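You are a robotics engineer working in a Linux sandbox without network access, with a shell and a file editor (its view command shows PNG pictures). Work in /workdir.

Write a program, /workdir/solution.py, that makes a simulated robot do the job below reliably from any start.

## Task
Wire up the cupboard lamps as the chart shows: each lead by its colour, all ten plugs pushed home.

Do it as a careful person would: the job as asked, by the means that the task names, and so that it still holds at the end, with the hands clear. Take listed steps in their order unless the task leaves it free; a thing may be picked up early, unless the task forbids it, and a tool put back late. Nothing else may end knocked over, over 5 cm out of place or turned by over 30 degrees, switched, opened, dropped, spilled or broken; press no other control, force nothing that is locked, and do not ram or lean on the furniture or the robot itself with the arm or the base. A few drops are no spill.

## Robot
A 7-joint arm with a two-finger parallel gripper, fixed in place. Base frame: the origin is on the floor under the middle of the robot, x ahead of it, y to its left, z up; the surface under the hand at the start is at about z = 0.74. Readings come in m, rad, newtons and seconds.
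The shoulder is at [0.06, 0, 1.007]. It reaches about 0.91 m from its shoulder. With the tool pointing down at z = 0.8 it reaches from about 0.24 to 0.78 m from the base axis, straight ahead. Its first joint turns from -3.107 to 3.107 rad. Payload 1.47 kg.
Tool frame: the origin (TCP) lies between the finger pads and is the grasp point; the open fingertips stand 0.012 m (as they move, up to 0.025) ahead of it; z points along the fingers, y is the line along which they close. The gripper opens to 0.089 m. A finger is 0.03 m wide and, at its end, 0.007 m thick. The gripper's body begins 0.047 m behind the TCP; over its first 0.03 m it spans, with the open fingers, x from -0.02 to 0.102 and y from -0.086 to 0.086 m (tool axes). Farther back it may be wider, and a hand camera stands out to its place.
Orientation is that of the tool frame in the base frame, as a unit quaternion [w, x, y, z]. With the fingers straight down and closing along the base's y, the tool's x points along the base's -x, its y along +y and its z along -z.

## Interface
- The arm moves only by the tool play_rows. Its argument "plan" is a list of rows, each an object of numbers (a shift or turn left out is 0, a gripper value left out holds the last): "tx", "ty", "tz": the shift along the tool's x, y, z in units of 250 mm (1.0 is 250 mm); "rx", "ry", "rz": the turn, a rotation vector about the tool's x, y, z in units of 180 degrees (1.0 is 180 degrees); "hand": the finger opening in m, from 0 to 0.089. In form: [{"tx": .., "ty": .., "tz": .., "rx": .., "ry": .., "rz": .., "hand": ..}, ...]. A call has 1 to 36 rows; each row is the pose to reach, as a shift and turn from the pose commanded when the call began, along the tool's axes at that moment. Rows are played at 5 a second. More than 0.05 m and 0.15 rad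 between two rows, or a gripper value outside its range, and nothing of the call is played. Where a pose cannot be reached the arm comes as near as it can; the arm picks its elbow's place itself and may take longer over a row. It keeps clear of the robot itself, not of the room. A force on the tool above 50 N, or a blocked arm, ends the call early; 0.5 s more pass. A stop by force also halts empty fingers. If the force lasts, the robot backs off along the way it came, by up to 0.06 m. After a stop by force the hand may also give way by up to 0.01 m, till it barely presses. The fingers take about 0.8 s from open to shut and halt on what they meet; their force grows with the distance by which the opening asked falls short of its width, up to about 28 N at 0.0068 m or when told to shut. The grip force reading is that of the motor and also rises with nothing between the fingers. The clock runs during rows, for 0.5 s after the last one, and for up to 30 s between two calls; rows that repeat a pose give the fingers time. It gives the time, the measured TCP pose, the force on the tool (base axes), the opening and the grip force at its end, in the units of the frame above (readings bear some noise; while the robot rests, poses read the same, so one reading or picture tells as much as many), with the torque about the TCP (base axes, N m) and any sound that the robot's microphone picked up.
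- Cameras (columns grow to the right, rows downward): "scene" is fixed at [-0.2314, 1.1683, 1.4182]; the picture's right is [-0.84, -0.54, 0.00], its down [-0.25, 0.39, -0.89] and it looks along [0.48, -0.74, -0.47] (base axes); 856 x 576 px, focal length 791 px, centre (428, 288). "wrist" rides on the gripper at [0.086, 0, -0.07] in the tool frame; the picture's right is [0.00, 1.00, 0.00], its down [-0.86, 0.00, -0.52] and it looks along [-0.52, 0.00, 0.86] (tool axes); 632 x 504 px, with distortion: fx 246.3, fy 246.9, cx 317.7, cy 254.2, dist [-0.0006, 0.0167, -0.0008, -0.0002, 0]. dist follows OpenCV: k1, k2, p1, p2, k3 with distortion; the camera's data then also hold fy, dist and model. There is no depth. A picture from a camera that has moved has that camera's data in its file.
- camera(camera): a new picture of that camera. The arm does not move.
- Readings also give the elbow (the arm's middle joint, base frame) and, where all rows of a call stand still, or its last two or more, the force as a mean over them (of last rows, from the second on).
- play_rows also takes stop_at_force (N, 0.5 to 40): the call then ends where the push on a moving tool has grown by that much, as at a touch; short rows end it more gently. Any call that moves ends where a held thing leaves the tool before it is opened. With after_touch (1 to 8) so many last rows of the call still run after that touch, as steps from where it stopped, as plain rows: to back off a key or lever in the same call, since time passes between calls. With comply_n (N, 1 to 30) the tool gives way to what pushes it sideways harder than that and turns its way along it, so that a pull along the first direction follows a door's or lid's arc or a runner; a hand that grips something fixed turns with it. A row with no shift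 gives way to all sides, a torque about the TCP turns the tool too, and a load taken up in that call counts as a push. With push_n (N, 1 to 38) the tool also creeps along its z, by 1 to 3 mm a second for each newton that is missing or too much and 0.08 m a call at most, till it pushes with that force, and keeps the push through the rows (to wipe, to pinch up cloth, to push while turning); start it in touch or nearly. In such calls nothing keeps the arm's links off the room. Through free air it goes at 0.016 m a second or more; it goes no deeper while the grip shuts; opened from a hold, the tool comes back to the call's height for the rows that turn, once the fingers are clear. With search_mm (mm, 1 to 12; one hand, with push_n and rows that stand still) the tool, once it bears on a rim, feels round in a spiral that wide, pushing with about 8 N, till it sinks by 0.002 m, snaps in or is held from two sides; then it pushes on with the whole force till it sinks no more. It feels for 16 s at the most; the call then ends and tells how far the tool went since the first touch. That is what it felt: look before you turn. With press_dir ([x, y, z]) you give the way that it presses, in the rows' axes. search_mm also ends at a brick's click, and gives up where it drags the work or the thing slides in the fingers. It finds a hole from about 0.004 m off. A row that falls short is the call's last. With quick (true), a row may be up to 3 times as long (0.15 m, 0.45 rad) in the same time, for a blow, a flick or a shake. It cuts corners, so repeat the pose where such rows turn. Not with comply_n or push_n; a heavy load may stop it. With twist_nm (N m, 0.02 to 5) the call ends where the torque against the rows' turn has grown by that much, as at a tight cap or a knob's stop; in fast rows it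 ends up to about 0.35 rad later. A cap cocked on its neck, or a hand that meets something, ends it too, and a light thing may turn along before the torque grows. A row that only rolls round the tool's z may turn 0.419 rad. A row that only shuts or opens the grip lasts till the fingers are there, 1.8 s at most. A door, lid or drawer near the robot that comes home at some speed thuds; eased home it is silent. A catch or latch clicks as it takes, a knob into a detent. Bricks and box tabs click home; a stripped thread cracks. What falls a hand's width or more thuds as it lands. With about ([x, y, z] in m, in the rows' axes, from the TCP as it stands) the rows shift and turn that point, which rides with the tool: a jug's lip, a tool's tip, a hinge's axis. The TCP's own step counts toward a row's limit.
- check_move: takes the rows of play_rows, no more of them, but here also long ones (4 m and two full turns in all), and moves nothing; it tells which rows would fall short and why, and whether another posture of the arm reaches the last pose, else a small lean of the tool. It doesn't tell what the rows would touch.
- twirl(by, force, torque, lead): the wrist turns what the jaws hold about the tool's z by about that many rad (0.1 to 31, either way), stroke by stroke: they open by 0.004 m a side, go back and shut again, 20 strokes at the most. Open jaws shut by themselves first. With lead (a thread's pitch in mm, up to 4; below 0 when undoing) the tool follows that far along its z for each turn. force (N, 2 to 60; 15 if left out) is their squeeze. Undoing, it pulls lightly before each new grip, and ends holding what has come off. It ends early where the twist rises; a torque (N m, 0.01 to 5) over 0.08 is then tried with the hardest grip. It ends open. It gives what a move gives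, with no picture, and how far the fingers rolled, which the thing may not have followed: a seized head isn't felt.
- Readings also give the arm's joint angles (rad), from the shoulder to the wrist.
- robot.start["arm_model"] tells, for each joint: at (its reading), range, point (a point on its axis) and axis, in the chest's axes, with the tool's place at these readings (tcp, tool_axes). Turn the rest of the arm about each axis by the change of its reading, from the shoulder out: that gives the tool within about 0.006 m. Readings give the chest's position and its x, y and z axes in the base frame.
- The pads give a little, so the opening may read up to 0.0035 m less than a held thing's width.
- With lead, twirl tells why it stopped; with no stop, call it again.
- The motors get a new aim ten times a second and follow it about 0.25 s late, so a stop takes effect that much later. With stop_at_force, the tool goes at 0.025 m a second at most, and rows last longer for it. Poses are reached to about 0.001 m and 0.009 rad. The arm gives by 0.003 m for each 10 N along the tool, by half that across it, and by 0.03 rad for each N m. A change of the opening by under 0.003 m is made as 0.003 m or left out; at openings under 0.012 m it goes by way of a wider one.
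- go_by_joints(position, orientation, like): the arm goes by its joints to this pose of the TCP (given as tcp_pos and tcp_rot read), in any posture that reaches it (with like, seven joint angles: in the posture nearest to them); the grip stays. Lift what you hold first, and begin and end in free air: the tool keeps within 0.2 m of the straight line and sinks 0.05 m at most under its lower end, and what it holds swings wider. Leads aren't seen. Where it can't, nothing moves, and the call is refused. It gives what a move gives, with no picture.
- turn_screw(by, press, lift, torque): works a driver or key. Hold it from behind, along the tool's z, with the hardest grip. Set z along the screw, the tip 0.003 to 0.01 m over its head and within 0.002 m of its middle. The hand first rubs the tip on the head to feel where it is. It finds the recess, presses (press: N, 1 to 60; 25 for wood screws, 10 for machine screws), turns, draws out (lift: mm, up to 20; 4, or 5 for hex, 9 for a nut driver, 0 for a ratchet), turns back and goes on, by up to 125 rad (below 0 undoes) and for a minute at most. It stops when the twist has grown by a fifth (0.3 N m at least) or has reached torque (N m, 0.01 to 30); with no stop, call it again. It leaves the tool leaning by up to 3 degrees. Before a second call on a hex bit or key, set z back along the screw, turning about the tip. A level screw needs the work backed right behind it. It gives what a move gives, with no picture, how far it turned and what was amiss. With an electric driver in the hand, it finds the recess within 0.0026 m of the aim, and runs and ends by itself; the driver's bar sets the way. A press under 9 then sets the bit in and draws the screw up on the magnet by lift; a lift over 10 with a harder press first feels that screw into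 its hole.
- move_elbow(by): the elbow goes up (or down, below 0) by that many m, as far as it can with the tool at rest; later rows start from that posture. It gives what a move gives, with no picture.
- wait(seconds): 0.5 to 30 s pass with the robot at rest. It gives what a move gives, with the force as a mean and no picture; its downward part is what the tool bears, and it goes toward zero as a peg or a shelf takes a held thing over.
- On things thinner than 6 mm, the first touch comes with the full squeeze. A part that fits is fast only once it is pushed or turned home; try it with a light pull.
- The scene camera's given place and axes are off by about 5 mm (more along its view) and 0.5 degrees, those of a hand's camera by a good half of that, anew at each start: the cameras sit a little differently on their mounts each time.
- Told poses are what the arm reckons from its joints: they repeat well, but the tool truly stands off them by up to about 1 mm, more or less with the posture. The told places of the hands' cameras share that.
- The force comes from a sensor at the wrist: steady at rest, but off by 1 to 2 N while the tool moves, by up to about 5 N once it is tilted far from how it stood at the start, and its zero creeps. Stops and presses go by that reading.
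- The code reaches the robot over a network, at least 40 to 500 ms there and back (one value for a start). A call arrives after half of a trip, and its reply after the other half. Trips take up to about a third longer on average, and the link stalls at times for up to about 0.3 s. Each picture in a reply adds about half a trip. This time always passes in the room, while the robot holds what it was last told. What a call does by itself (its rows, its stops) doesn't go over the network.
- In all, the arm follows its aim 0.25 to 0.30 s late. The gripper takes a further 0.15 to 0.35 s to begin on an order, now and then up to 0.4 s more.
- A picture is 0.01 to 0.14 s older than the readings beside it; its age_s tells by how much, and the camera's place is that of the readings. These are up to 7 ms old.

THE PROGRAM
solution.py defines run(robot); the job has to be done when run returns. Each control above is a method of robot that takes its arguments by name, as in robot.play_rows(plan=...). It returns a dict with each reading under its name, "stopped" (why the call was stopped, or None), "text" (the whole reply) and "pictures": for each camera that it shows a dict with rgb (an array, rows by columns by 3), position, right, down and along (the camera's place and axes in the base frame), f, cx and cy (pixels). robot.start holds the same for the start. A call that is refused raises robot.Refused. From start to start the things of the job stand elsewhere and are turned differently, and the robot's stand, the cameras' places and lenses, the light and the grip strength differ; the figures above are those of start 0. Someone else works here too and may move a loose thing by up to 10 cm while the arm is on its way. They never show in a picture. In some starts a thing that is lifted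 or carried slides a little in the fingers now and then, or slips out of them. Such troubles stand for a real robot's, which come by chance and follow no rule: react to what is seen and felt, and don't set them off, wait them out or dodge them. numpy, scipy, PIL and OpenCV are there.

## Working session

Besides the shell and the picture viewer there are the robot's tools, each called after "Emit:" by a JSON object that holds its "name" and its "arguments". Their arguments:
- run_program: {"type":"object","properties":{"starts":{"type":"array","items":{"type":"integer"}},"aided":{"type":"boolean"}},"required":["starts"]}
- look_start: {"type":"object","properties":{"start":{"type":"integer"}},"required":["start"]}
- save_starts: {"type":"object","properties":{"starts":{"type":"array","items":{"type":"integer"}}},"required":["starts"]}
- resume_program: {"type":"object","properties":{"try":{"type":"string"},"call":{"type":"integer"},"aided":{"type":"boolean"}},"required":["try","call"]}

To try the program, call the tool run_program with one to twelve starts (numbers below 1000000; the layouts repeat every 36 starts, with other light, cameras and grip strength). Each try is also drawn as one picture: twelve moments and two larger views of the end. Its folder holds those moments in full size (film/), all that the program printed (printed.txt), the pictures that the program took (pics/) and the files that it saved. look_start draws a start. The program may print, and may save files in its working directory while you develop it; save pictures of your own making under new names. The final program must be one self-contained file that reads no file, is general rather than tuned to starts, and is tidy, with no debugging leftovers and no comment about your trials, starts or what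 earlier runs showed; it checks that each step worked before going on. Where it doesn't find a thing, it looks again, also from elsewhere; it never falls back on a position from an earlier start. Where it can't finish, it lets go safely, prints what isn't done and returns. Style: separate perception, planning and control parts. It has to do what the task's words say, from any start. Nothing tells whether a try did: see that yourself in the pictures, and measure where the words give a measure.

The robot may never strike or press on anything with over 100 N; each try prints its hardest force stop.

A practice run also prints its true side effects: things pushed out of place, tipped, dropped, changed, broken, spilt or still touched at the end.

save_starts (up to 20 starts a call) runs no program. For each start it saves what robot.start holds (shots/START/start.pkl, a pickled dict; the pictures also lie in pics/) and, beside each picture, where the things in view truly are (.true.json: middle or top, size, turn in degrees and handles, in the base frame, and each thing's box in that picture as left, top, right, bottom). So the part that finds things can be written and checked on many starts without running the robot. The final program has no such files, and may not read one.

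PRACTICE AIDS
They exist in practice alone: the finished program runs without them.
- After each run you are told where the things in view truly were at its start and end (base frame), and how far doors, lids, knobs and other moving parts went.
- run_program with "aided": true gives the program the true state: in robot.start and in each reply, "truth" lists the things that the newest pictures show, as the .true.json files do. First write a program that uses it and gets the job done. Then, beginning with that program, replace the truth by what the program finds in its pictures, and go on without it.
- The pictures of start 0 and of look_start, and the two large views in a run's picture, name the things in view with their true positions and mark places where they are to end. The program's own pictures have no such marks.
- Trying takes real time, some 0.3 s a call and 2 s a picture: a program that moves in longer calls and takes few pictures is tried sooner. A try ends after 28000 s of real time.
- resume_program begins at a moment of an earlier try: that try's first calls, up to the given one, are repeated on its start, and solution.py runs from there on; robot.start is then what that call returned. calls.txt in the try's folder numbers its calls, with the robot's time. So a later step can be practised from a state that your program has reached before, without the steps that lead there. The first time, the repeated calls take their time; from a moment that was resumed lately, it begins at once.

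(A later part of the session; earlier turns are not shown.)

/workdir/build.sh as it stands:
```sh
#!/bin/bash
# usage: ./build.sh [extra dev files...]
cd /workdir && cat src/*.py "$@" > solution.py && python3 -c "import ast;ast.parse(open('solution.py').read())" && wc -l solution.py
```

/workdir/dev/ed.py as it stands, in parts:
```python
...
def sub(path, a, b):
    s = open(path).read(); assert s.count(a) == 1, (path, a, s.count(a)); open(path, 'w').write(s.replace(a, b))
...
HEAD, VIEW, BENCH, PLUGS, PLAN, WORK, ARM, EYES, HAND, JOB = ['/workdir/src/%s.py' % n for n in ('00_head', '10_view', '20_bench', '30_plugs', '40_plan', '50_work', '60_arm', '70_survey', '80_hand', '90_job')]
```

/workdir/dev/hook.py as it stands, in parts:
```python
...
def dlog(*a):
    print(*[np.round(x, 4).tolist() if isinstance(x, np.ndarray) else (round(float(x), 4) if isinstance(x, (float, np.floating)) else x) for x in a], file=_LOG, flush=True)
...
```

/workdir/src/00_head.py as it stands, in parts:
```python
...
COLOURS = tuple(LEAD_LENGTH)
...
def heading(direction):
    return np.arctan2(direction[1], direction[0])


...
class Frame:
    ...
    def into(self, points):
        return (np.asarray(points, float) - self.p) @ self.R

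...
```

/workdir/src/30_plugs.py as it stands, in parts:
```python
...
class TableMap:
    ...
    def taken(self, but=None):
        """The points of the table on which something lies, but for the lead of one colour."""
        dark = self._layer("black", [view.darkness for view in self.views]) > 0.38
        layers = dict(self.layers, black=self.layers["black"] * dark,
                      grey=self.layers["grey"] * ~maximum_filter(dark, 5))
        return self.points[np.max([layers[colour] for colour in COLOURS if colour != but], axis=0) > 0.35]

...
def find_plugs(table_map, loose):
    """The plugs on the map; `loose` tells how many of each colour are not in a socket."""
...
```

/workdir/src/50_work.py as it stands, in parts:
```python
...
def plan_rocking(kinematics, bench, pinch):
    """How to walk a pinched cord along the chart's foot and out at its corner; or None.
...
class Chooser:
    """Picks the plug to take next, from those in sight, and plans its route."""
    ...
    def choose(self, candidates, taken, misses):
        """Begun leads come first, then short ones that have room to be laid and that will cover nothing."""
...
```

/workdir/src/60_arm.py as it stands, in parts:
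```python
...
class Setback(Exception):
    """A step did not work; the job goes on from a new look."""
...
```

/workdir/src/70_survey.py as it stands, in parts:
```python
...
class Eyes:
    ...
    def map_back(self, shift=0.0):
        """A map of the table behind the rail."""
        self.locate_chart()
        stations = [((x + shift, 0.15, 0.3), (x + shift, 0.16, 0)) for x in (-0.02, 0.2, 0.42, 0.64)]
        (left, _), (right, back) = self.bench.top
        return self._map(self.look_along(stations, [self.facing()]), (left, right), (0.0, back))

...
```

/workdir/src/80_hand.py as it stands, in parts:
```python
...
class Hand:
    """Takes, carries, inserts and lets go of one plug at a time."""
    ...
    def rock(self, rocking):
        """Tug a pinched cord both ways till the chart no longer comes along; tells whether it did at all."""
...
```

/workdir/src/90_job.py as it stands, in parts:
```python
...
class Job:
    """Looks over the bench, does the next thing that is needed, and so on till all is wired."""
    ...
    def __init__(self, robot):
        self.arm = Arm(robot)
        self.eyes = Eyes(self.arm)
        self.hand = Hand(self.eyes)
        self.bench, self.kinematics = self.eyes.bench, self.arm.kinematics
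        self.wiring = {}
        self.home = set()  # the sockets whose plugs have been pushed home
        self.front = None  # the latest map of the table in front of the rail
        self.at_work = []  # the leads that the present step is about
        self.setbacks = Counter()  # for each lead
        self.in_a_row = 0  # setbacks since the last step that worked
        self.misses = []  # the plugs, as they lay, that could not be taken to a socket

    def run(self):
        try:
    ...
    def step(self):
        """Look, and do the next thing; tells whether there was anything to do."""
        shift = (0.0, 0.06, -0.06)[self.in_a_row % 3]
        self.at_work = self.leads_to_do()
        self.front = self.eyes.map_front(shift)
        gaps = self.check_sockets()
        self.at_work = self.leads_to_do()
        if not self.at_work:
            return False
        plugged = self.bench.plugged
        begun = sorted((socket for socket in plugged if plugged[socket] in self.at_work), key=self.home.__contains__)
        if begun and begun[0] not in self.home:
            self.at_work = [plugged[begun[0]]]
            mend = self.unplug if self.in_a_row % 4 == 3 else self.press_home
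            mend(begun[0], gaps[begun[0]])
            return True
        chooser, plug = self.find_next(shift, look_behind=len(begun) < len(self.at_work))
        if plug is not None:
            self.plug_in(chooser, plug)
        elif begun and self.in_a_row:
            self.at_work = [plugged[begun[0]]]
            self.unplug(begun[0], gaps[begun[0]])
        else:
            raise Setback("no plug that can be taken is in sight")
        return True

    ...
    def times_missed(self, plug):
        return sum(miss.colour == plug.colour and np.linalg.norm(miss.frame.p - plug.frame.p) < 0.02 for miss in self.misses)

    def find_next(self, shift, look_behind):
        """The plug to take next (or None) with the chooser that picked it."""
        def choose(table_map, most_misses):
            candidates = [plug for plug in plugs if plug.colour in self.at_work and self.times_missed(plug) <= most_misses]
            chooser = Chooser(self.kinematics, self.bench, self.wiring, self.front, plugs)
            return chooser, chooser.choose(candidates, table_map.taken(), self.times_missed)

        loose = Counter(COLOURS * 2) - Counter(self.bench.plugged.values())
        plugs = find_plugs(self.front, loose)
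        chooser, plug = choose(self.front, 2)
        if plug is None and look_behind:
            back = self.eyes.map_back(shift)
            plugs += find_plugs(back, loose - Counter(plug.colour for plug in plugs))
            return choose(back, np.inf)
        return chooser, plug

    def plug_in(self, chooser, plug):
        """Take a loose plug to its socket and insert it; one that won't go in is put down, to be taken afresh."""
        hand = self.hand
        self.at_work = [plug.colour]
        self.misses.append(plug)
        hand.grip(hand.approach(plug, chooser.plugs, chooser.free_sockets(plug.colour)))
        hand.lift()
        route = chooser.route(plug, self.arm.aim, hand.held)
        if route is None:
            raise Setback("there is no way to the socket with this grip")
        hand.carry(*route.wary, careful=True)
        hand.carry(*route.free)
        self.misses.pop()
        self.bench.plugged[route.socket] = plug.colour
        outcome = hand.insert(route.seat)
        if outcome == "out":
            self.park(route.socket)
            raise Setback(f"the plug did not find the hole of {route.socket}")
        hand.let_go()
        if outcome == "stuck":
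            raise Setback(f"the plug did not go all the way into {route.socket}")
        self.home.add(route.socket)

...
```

```bash
cd /workdir && cat src/60_arm.py dev/hook.py dev/traces.py dev/x6.py dev/lg.py; ls dev; ls
```

```text
# ======================================================================================
# Control: the arm
# ======================================================================================

class Setback(Exception):
    """A step did not work; the job goes on from a new look."""


class Arm:
    """Moves the tool to poses in the base frame and keeps track of the commanded pose."""

    ROW_TIME, MOST_ROWS = 0.2, 36

    def __init__(self, robot):
        self.robot = robot
        self.kinematics = Kinematics(robot.start)
        self.snaps = self.knocks = 0  # how often a plug was heard to snap home, and a hard force stopped the arm
        self._take(robot.start)
        self.aim = self.pose

    def _take(self, reply):
        w, x, y, z = reply["tcp_rot"]
        self.reply = reply
        self.pose = Frame(np.array(reply["tcp_pos"], float), Rotation.from_quat([x, y, z, w]).as_matrix())
        self.force = np.array(reply["ft_force"], float)
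        self.width = float(reply["width"])
        self.joints = np.array(reply["joint angles"], float)
        self.snaps += any(line.startswith("heard") and "snap" in line for line in reply["text"].splitlines())
        self.knocks += "passed its limit" in (reply["stopped"] or "")

    def holding(self):
        """Whether the fingers are shut on something as wide as a plug."""
        return between(self.width, 0.0095, 0.016)

    def holding_cord(self):
        return between(self.width, 0.0005, 0.008)

    def _play(self, poses, hand=None, free=True, **options):
        """Play one row for each pose; tells whether all of them were played and reached."""
        start, rows = self.aim, []
        for pose in poses:
            values = np.r_[start.into(pose.p) / 0.25, turn_between(start.R, pose.R) / np.pi]
            rows.append(dict(zip(("tx", "ty", "tz", "rx", "ry", "rz"), values.tolist())))
            if hand is not None:
                rows[-1]["hand"] = float(hand)
        self._take(self.robot.play_rows(plan=rows, **options))
        text = self.reply["text"]
        complete = not self.reply["stopped"] and "out of reach" not in text
        if complete:
            self.aim = poses[-1]
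            if free:
                self._reconcile()
        elif "on the row's line" in text and len(poses) > 1:
            way = np.array([start.p] + [pose.p for pose in poses])
            dense = np.concatenate([np.linspace(a, b, 20) for a, b in zip(way, way[1:])])
            nearest = np.argmin(np.linalg.norm(dense - self.pose.p, axis=1))
            self.aim = Frame(dense[nearest], poses[nearest // 20].R)
        else:
            self.aim = self.pose
        return complete

    def _reconcile(self):
        """In free air the tool stands where it is commanded to, but for a small scatter."""
        shift, rotvec = self.aim.into(self.pose.p), turn_between(self.aim.R, self.pose.R)
        trust = 1.0 if np.linalg.norm(shift) > 0.002 or np.linalg.norm(rotvec) > 0.02 else 0.25
        self.aim = self.aim.offset(trust * shift, trust * rotvec)

    def move(self, *waypoints, speed=0.2, turn_rate=0.65, hand=None, gently=False, free=True, **options):
        """Go through the waypoints (m/s, rad/s); `gently` eases in and out. Tells whether it got there."""
        poses, last = [], self.aim
        for waypoint in waypoints:
            change = self.kinematics.coordinates(waypoint) - self.kinematics.coordinates(last)
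            seconds = max(np.linalg.norm(change[:3]) / speed, np.linalg.norm(change[3:]) / turn_rate)
            if seconds > 0.02 or waypoint is waypoints[-1]:
                count = int(np.ceil(seconds * (1.6 if gently else 1.0) / self.ROW_TIME + 1e-6))
                shares = np.arange(1, count + 1) / count
                poses += self.kinematics.blend(last, waypoint, 0.5 - 0.5 * np.cos(np.pi * shares) if gently else shares)
                last = waypoint
        poses.append(poses[-1])
        while poses:
            count = 1
            while (count < min(len(poses), self.MOST_ROWS)
                   and np.linalg.norm(turn_between(self.aim.R, poses[count].R)) < 2.8):
                count += 1
            if not self._play(poses[:count], hand, free and count == len(poses), **options):
                return False
            poses = poses[count:]
        return True

    def grip(self, opening):
        self._play([self.aim], opening, free=False)

    def nudge(self, aim):
        """One short row, in touch with something."""
        self._play([aim], free=False)

    def feel_for_hole(self, direction):
        """Press lightly this way and spiral till what is held sinks in."""
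        self._play([self.aim] * 3, free=False, push_n=8, search_mm=7, press_dir=(direction @ self.aim.R).tolist())
        self.aim = self.pose

    def swing_to(self, pose):
        """Go by the joints, ending with the elbow up. Tells whether that was possible."""
        joints = self.kinematics.solve(pose)
        if joints is None:
            return False
        x, y, z, w = Rotation.from_matrix(pose.R).as_quat().tolist()
        try:
            self._take(self.robot.go_by_joints(position=pose.p.tolist(), orientation=[w, x, y, z], like=joints.tolist()))
        except self.robot.Refused:
            return False
        self.aim = self.pose if self.reply["stopped"] else pose
        return not self.reply["stopped"]

    def elbow_strayed(self):
        return abs(self.joints[2]) > 0.4

    def picture(self, camera):
        return self.robot.camera(camera=camera)["pictures"][camera]



# ---- dev hook ----
import pickle as _pk, time as _tm, traceback as _tb
_LOG = open('log.txt', 'w'); _VIEWS = []; _STATE = {}
def dlog(*a):
    print(*[np.round(x, 4).tolist() if isinstance(x, np.ndarray) else (round(float(x), 4) if isinstance(x, (float, np.floating)) else x) for x in a], file=_LOG, flush=True)
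class _Spy:
    def __init__(s, r): s._r = r; s.start = r.start; s.Refused = r.Refused; s.n = 0; s.truth = None
    def __getattr__(s, name):
        f = getattr(s._r, name)
        def g(**k):
            s.n += 1
            try: o = f(**k)
            except Exception as e:
                dlog('#%d' % s.n, name, 'REFUSED', e); raise
            if name == 'camera': s.truth = o.get('truth')
            else:
                ex = [l[:150] for l in o['text'].split('\n') if not l.startswith(('clock','tcp_','chest','elbow','joints allow','width','finger_f','ft_f','moment','joint ang','mean force'))]
                dlog('  #%d' % s.n, name[:4], len(k.get('plan', [])), {a: b for a, b in k.items() if a in ('stop_at_force',)} or '', 't', o.get('clock'), o.get('tcp_pos'), 'ypr', np.round(np.degrees((Rotation.from_quat(np.roll(o['tcp_rot'], -1)) * Rotation.from_matrix(FINGERS_DOWN)).as_euler('ZYX')), 1), 'F', o.get('ft_force'), 'w', o.get('width'), 'q', np.round(o.get('joint angles', []), 1), ex or '')
            return o
        return g
_snap = Eyes.snap
def _snap2(self):
    v = _snap(self); v.index = len(_VIEWS); pic = dict(v.picture); pic['rgb'] = cv2.imencode('.png', pic['rgb'])[1]
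    _VIEWS.append(dict(picture=pic, tool=(v.tool.p, v.tool.R), opening=v.opening, truth=self.arm.robot.truth, call=self.arm.robot.n)); _STATE['eyes'] = self
    dlog('  #%d view %d' % (self.arm.robot.n, v.index))
    return v
Eyes.snap = _snap2
def _save():
    e = _STATE.get('eyes')
    if e is None: return
    b = e.bench; fr = lambda f: None if f is None else (f.p, f.R)
    _pk.dump(dict(views=_VIEWS, mount=e.mount, rail=fr(b.rail), chart=fr(b.chart), top=b.top, extra={k: v for k, v in _STATE.items() if k != 'eyes'}), open('data.pkl', 'wb'))
_run = run
def run(robot):
    t = _tm.time(); c = _tm.process_time()
    try: _run(_Spy(robot))
    except Exception:
        dlog(_tb.format_exc()); print(_tb.format_exc()[-600:])
    finally:
        dlog('real', _tm.time() - t, 'cpu', _tm.process_time() - c, 'rss', __import__('resource').getrusage(0).ru_maxrss // 1024); _save()
def _fmt(x):
    if isinstance(x, Frame): return 'F(%s ypr%s)' % (np.round(x.p, 4).tolist(), np.degrees(Rotation.from_matrix(x.R).as_euler('ZYX')).round(0).tolist())
    if isinstance(x, Plug): return '%s %s m%.2f' % (x.colour, _fmt(x.frame), x.match)
    if isinstance(x, Landing): return 'L(%s %s c%.2f)' % (x.socket, _fmt(x.frame), x.cost)
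    if isinstance(x, Route): return 'R(%s %s %s)' % (x.socket, _fmt(x.wary), _fmt(x.free))
    if isinstance(x, Grasp): return 'G(%s c%.1f)' % (_fmt(x.tool), x.cost)
    if isinstance(x, (list, tuple)): return '[' + ', '.join(_fmt(y) for y in x[:12]) + ']'
    if isinstance(x, np.ndarray): return str(np.round(x, 4).tolist()) if x.size < 8 else 'arr'
    if isinstance(x, (float, np.floating)): return '%.4f' % x
    if isinstance(x, (str, int, bool, np.bool_, dict, type(None))): return str(x)
    return '_'
def _trace(owner, name, args=None):
    f = globals()[name] if owner is None else getattr(owner, name)
    static = owner is not None and isinstance(owner.__dict__[name], staticmethod)
    def g(*a, **k):
        shown = ' '.join(_fmt(a[i]) for i in (args or ()) if i < len(a))
        try: r = f(*a, **k)
        except Setback as e:
            dlog('!', name, shown, 'SETBACK', e); raise
        dlog('>', name, shown, '->', _fmt(r)); return r
    if owner is None: globals()[name] = g
    else: setattr(owner, name, staticmethod(g) if static else g)
exec(TRACES) if 'TRACES' in globals() else None

TRACES = '''
for o, n, a in [(Eyes,'read_chart',()), (None,'find_plugs',()), (Hand,'_recognise',()), (Hand,'approach',(1,)), (None,'plan_lay',(2,)), (None,'plan_landings',(2,)), (Mating,'enter',()), (Mating,'push_home',()), (Mating,'pull',(1,)), (Arm,'feel_for_hole',()), (Hand,'insert',(1,)), (Job,'step',()), (Hand,'put_down',(1,)), (Job,'check_sockets',()), (Eyes,'inspect_socket',(1,)), (Job,'press_home',(1,2)), (Job,'unplug',(1,2))]:
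    _trace(o, n, a)
_steer = Mating.steer
def _steer2(self, push):
    _steer(self, push); f = self.seat.inverse() @ self.arm.pose @ self.held
    dlog('~', round(push), np.round(1000 * f.out([PLUG_TIP, 0, 0]) - [14, 0, 0], 1), np.round(self.load(), 1), 'S' * (self.arm.snaps - self.snaps))
Mating.steer = _steer2
_lift = Hand.lift
def _lift2(self):
    _lift(self); v = self.eyes.snap(); _STATE.setdefault('held', {})[v.index] = (self.held.p, self.held.R)
Hand.lift = _lift2
_insert = Hand.insert
def _insert2(self, seat):
    v = self.eyes.snap(); _STATE.setdefault('held', {})[v.index] = (self.held.p, self.held.R)
    return _insert(self, seat)
Hand.insert = _insert2
'''
_sf = Arm.steady_force
def _sf2(self):
    f = _sf(self); j = _STATE['job']; b = j.bench
    self.robot.camera(camera='scene'); tr = self.robot.truth or []
    tr = tr['things'] if isinstance(tr, dict) else tr
    if not any('chart' in t['name'] for t in tr):
        self.robot.camera(camera='wrist'); tr = self.robot.truth or []
        tr = tr['things'] if isinstance(tr, dict) else tr
    s = [(t['name'][:4], np.round(b.chart.into(t['centre']) * 1000).astype(int).tolist()[:2], t.get('yaw') if 'chart' in t['name'] else '') for t in tr if 'chart' in t['name'] or t['name'] == 'blue plug']
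    dlog('*', 'tcp', np.round(1000 * b.chart.into(self.pose.p)), 'F', np.round(f @ b.chart.R, 2), 'w', self.width, s)
    return f
Arm.steady_force = _sf2
def run(robot):
    job = Job(robot); _STATE['job'] = job; eyes, b = job.eyes, job.bench
    try:
        eyes.survey(); job.wiring = eyes.read_chart()
        back = eyes.map_back(); pinch = find_pinch(back.views, b.chart, 'blue'); dlog('* pinch', pinch.along)
        job.hand.rock(plan_rocking(job.kinematics, b, pinch))
        back = eyes.map_back(); pinch = find_pinch(back.views, b.chart, 'blue'); dlog('* pinch', pinch and pinch.along)
    finally: del _STATE['job']
    job.eyes.withdraw()
#!/usr/bin/env python3
"""lg.py RUN [from to]: compact log view; without range a digest.  RUN may be a prefix like 014"""
import sys,re,glob,os
def short(l):
    l=re.sub(r"'stops so far[^']*',? ?",'',l); l=l.replace('the force on the tool changed by as much as was asked','force').replace("; the commanded pose now lies on the row's line, as far along as the tool got",' (line)').replace("{'stop_at_force': ",'{').replace(', ',',').replace('.0,',',').replace('.0]',']')
    l=re.sub(r'(?<![0-9])0\.','.',l)
    return l[:260]
runs=sorted(glob.glob(f'/workdir/runs/{sys.argv[1]}')) or sorted(glob.glob(f'/workdir/runs/{sys.argv[1]}_*'),key=lambda r:int(r.split('start')[-1]))
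for run in runs:
  L=open(run+'/log.txt').read().split('\n')
  if len(sys.argv)>2:
    a,b=int(sys.argv[2]),int(sys.argv[3]); n=0
    for i,l in enumerate(L):
        m=re.match(r'  #(\d+)',l)
        if m: n=int(m.group(1))
        if a<=n<=b and 'find_plugs' not in l and not (i+1<len(L) and L[i+1].startswith('~')): print(short(l))
  else:
    n=0; out=os.path.basename(run)+':'; snapped=False; t=0
    for l in L:
        m=re.match(r'  #(\d+)',l)
        if m: n=int(m.group(1))
        m=re.search(r' t ([0-9.]+) ',l)
        if m: t=m.group(1)
        if l.startswith('> approach'): out+=f" |{n} {l.split()[2][:3]}"; snapped=False
        elif l.startswith('~') and l.rstrip().endswith('S') and not snapped:
            v=re.findall(r'\[([^\]]*)\]',l); out+=' %.0fN'%-float(v[1].split(',')[0]); snapped=True
        elif l.startswith('> enter') and 'False' in l: out+=' miss'
        elif l.startswith('> feel'): out+=' feel'
        elif l.startswith('> push_home') and 'False' in l: out+=' nosnap'
        elif l.startswith('> inspect_socket'): out+=' insp('+l[17:].replace(' -> ',' ')+')'
        elif l.startswith(('> press_home','> unplug')): out+=' '+l[2:].split(' ->')[0]; snapped=False
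        elif l.startswith('! step'): out+=f" !{n}"+l.split('SETBACK')[-1][:60]+'\n   '
        elif l.startswith(('Trace','  File','*')) : out+='\n'+l
        elif l.startswith('real'): out+=f' t={t} real={float(l.split()[1]):.0f} '+' '.join(l.split()[2:]).replace(' ','=',1)
        if 'stopped' in l and 'passed its limit' in l: out+=f' HARD#{n}'
        if 'out of reach,' in l: out+=f' OOR#{n}'
        if 'heard' in l and 'snap' not in l: out+=' (%s#%d)'%(re.search(r"heard: ([^']*)",l).group(1),n)
    print(out[:2500])
ba0.py
bak
base0.py
base1.py
base2.py
ca0.py
cam0.py
collect.py
ed.py
fp0.py
fp1.py
hook.py
ih0.py
kin0.py
la0.py
la1.py
lg.py
load.py
mem.py
mkstate.py
ov.py
pl0.py
pl1.py
s0.py
sc0.py
sh.py
state.py
t1.py
t2.py
traces.py
x1.py
x2.py
x3.py
x4.py
x5.py
x6.py
build.sh
dev
pics
runs
shots
solution.py
src
start0
v
```

```bash
cd /workdir && cp -r src dev/bak/src_1915 && cat dev/ed.py && cat > /tmp/e1.py <<'EOF'
exec(open('/workdir/dev/ed.py').read())
sub(JOB, '''        self.misses = []  # the plugs, as they lay, that could not be taken to a socket
''', '''        self.misses = []  # the plugs, as they lay, that could not be taken to a socket
        self.unpinched = set()  # the leads that pass under the chart's foot but do not drag it
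''')
sub(JOB, '''        chooser, plug = self.find_next(shift, look_behind=len(begun) < len(self.at_work))
        if plug is not None:
''', '''        loose = Counter(COLOURS * 2) - Counter(plugged.values())
        plugs = find_plugs(self.front, loose)
        chooser, plug = self.choose(plugs, self.front, most_misses=2)
        if plug is None and len(begun) < len(self.at_work):
            back = self.eyes.map_back(shift)
            behind = find_plugs(back, loose - Counter(plug.colour for plug in plugs))
            if self.free_pinched_cord(back, behind):
                return True
            chooser, plug = self.choose(plugs + behind, back, most_misses=np.inf)
        if plug is not None:
''')
s=open(JOB).read()
a=s.index('    def find_next(self'); b=s.index('    def plug_in(self')
s=s[:a]+'''    def choose(self, plugs, table_map, most_misses):
        """The plug to take next (or None) with the chooser that picked it."""
        candidates = [plug for plug in plugs if plug.colour in self.at_work and self.times_missed(plug) <= most_misses]
        chooser = Chooser(self.kinematics, self.bench, self.wiring, self.front, plugs)
        return chooser, chooser.choose(candidates, table_map.taken(), self.times_missed)

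    def free_pinched_cord(self, table_map, plugs):
        """If the chart stands on the cord of one of these plugs, work that cord loose; tells whether it did."""
        for colour in sorted({plug.colour for plug in plugs if plug.colour in self.at_work} - self.unpinched):
            pinch = find_pinch(table_map.views, self.bench.chart, colour)
            if pinch is not None:
                self.at_work = [colour]
                rocking = plan_rocking(self.kinematics, self.bench, pinch)
                if rocking is None:
                    raise Setback("the pinched cord is out of reach")
                if not self.hand.rock(rocking):
                    self.unpinched.add(colour)
                return True
        return False

'''+s[b:]
open(JOB,'w').write(s)
EOF
python3 /tmp/e1.py
cat > dev/x7.py <<'EOF'
# blue lead only
_ltd = Job.leads_to_do
Job.leads_to_do = lambda self: [] if self.home.issuperset(self.wiring['blue']) else ['blue']
Job.MOST_STEPS = 7
EOF
cat > dev/x8.py <<'EOF'
# log the rocking
_cs = chart_shift
def chart_shift(a, b):
    s = _cs(a, b); e = _STATE['eyes']; bn = e.bench; tr = e.arm.robot.truth or []
    tr = tr['things'] if isinstance(tr, dict) else tr
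    t = [(t['name'][:4], np.round(bn.chart.into(t['centre']) * 1000).astype(int).tolist()[:2]) for t in tr if 'chart' in t['name'] or t['name'] == 'blue plug']
    dlog('+', 'tcp', np.round(1000 * bn.chart.into(e.arm.pose.p)), 'w', e.arm.width, 'shift', s, t)
    return s
_fp = find_pinch
def find_pinch(views, chart, colour):
    p = _fp(views, chart, colour); dlog('* pinch', colour, p and p.along, 'chart', chart.p, np.degrees(heading(chart.R[:, 0]))); return p
_rk = Hand.rock
def _rk2(self, r):
    o = _rk(self, r); dlog('* rock', o); return o
Hand.rock = _rk2
EOF
./build.sh dev/traces.py dev/x7.py dev/x8.py dev/hook.py
```

```text
import re
def sub(path, a, b):
    s = open(path).read(); assert s.count(a) == 1, (path, a, s.count(a)); open(path, 'w').write(s.replace(a, b))
def func(path, name, new, indent=''):
    s = open(path).read()
    m = re.search(r'^%sdef %s\(.*?(?=^%s(?:def |class |@)|^# ====|^(?:def|class) |\Z)' % (indent, name, indent), s, flags=re.S | re.M); assert m, name
    tail = '\n' * (len(m.group(0)) - len(m.group(0).rstrip('\n')))
    open(path, 'w').write(s[:m.start()] + (new.strip('\n') + tail if new else '') + s[m.end():])
HEAD, VIEW, BENCH, PLUGS, PLAN, WORK, ARM, EYES, HAND, JOB = ['/workdir/src/%s.py' % n for n in ('00_head', '10_view', '20_bench', '30_plugs', '40_plan', '50_work', '60_arm', '70_survey', '80_hand', '90_job')]
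2079 solution.py
```

Emit:
{"name": "run_program", "arguments": {"starts": [5,24,32], "aided": true}}

```text
start 5: the program ran to its end; ended at 685 s after 380 calls; force stops 0; side effects: none; picture: runs/030_start5/film.png
truly, at the start (base frame, m): black lead middle [0.579, 0.491, 0.743]; black plug middle [0.57, 0.593, 0.746], turned -84.0 degrees; black plug middle [0.588, 0.39, 0.746], turned -84.0 degrees; grey lead middle [0.475, 0.368, 0.743]; grey plug middle [0.507, 0.464, 0.746], turned -109.0 degrees; grey plug middle [0.442, 0.271, 0.746], turned -111.0 degrees; red lead middle [0.53, 0.153, 0.743]; red plug middle [0.528, 0.265, 0.746], turned -95.0 degrees; red plug middle [0.531, 0.041, 0.746], turned -90.0 degrees; yellow lead middle [0.505, 0.156, 0.743]; yellow plug middle [0.505, 0.343, 0.746], turned -174.0 degrees; yellow plug middle [0.506, -0.031, 0.746], turned -160.0 degrees; blue lead middle [0.795, 0.208, 0.743]; blue plug middle [0.757, 0.477, 0.746], turned -119.0 degrees; blue plug middle [0.836, -0.058, 0.746], turned -67.0 degrees
truly, at the end (base frame, m): black lead middle [0.579, 0.491, 0.743]; black plug middle [0.57, 0.593, 0.746], turned -84.0 degrees; black plug middle [0.588, 0.39, 0.746], turned -84.0 degrees; grey lead middle [0.475, 0.368, 0.743]; grey plug middle [0.507, 0.464, 0.746], turned -109.0 degrees; grey plug middle [0.442, 0.271, 0.746], turned -111.0 degrees; red lead middle [0.53, 0.153, 0.743]; red plug middle [0.528, 0.265, 0.746], turned -95.0 degrees; red plug middle [0.531, 0.041, 0.746], turned -90.0 degrees; yellow lead middle [0.505, 0.156, 0.743]; yellow plug middle [0.505, 0.343, 0.746], turned -151.0 degrees; yellow plug middle [0.506, -0.031, 0.746], turned 139.0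 degrees; blue lead middle [0.518, 0.033, 0.762]; blue plug middle [0.616, -0.149, 0.776], turned 90.0 degrees; blue plug middle [0.615, 0.226, 0.776], turned 91.0 degrees; basket divider middle [0.735, 0.884, 0.809], turned -90.0 degrees
Setback with blue: the pinched cord was lost or could not be moved.
Not done: no plug is home in power unit OUT, dimmer IN, dimmer OUT, splitter IN, splitter B, splitter C, sink lamp, rack lamp.

start 24: the program ran to its end; ended at 660 s after 379 calls; force stops 0; side effects: none; picture: runs/030_start24/film.png
truly, at the start (base frame, m): black lead middle [0.428, 0.48, 0.743]; black plug middle [0.42, 0.582, 0.746], turned -84.0 degrees; black plug middle [0.437, 0.379, 0.746], turned -84.0 degrees; grey lead middle [0.33, 0.431, 0.743]; grey plug middle [0.354, 0.53, 0.746], turned -104.0 degrees; grey plug middle [0.307, 0.332, 0.746], turned -106.0 degrees; red lead middle [0.391, 0.211, 0.743]; red plug middle [0.384, 0.322, 0.746], turned -170.0 degrees; red plug middle [0.396, 0.099, 0.746], turned 176.0 degrees; yellow lead middle [0.411, 0.072, 0.743]; yellow plug middle [0.409, 0.258, 0.746], turned -170.0 degrees; yellow plug middle [0.405, -0.115, 0.746], turned -175.0 degrees; blue lead middle [0.626, 0.202, 0.743]; blue plug middle [0.684, 0.462, 0.747], turned -122.0 degrees; blue plug middle [0.596, -0.067, 0.746], turned 73.0 degrees; wiring chart middle [0.763, 0.212, 0.873], turned -85.0 degrees
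truly, at the end (base frame, m): black lead middle [0.428, 0.48, 0.743]; black plug middle [0.42, 0.582, 0.746], turned -84.0 degrees; black plug middle [0.437, 0.379, 0.746], turned -84.0 degrees; grey lead middle [0.33, 0.431, 0.743]; grey plug middle [0.354, 0.53, 0.746], turned -104.0 degrees; grey plug middle [0.307, 0.332, 0.746], turned -106.0 degrees; red lead middle [0.35, 0.077, 0.743]; red plug middle [0.373, 0.175, 0.747], turned 52.0 degrees; red plug middle [0.398, -0.017, 0.746], turned -141.0 degrees; yellow lead middle [0.412, 0.071, 0.743]; yellow plug middle [0.409, 0.258, 0.746], turned 104.0 degrees; yellow plug middle [0.405, -0.115, 0.746], turned 72.0 degrees; blue lead middle [0.409, 0.086, 0.765]; blue plug middle [0.466, -0.099, 0.776], turned -90.0 degrees; blue plug middle [0.465, 0.276, 0.776], turned 29.0 degrees
Setback with blue: the chart is hidden or is being dragged away.
Setback with blue: the lead could not be moved on.
Not done: no plug is home in power unit OUT, dimmer IN, dimmer OUT, splitter IN, splitter B, splitter C, sink lamp, rack lamp.

start 32: the program ran to its end; ended at 422 s after 275 calls; force stops 0; side effects: none; picture: runs/030_start32/film.png
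truly, at the start (base frame, m): black lead middle [0.407, 0.352, 0.743]; black plug middle [0.407, 0.454, 0.746], turned -89.0 degrees; black plug middle [0.406, 0.251, 0.746], turned -89.0 degrees; grey lead middle [0.365, 0.516, 0.743]; grey plug middle [0.415, 0.605, 0.746], turned -120.0 degrees; grey plug middle [0.315, 0.428, 0.746], turned -122.0 degrees; red lead middle [0.442, -0.012, 0.743]; red plug middle [0.441, 0.1, 0.746], turned -95.0 degrees; red plug middle [0.442, -0.124, 0.746], turned -91.0 degrees; yellow lead middle [0.377, 0.027, 0.743]; yellow plug middle [0.361, 0.214, 0.746], turned -170.0 degrees; yellow plug middle [0.392, -0.159, 0.746], turned -155.0 degrees; blue lead middle [0.67, 0.177, 0.744]; blue plug middle [0.62, 0.443, 0.746], turned 65.0 degrees; blue plug middle [0.716, -0.089, 0.746], turned 124.0 degrees; wiring chart middle [0.777, 0.303, 0.873], turned -99.0 degrees
truly, at the end (base frame, m): black lead middle [0.407, 0.352, 0.743]; black plug middle [0.407, 0.454, 0.746], turned -89.0 degrees; black plug middle [0.406, 0.251, 0.746], turned -89.0 degrees; grey lead middle [0.365, 0.516, 0.743]; grey plug middle [0.415, 0.605, 0.746], turned -120.0 degrees; grey plug middle [0.315, 0.428, 0.746], turned -122.0 degrees; red lead middle [0.442, -0.012, 0.743]; red plug middle [0.441, 0.1, 0.746], turned -95.0 degrees; red plug middle [0.442, -0.124, 0.746], turned -91.0 degrees; yellow lead middle [0.377, 0.027, 0.743]; yellow plug middle [0.361, 0.214, 0.746], turned -170.0 degrees; yellow plug middle [0.392, -0.159, 0.746], turned -155.0 degrees; blue lead middle [0.684, 0.197, 0.746]; blue plug middle [0.69, 0.45, 0.746], turned 177.0 degrees; blue plug middle [0.726, -0.055, 0.746], turned -2.0 degrees; wiring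 chart middle [0.779, 0.3, 0.873], turned -102.0 degrees
Setback with blue: the pinched cord was lost or could not be moved.
Setback with blue: no plug that can be taken is in sight.
Setback with blue: no plug that can be taken is in sight.
Setback with blue: no plug that can be taken is in sight.
Setback with blue: no plug that can be taken is in sight.
Setback with blue: no plug that can be taken is in sight.
Setback with blue: no plug that can be taken is in sight.
Not done: no plug is home in power unit OUT, dimmer IN, dimmer OUT, splitter IN, splitter A, splitter B, splitter C, sink lamp, rack lamp, coffee lamp.
```

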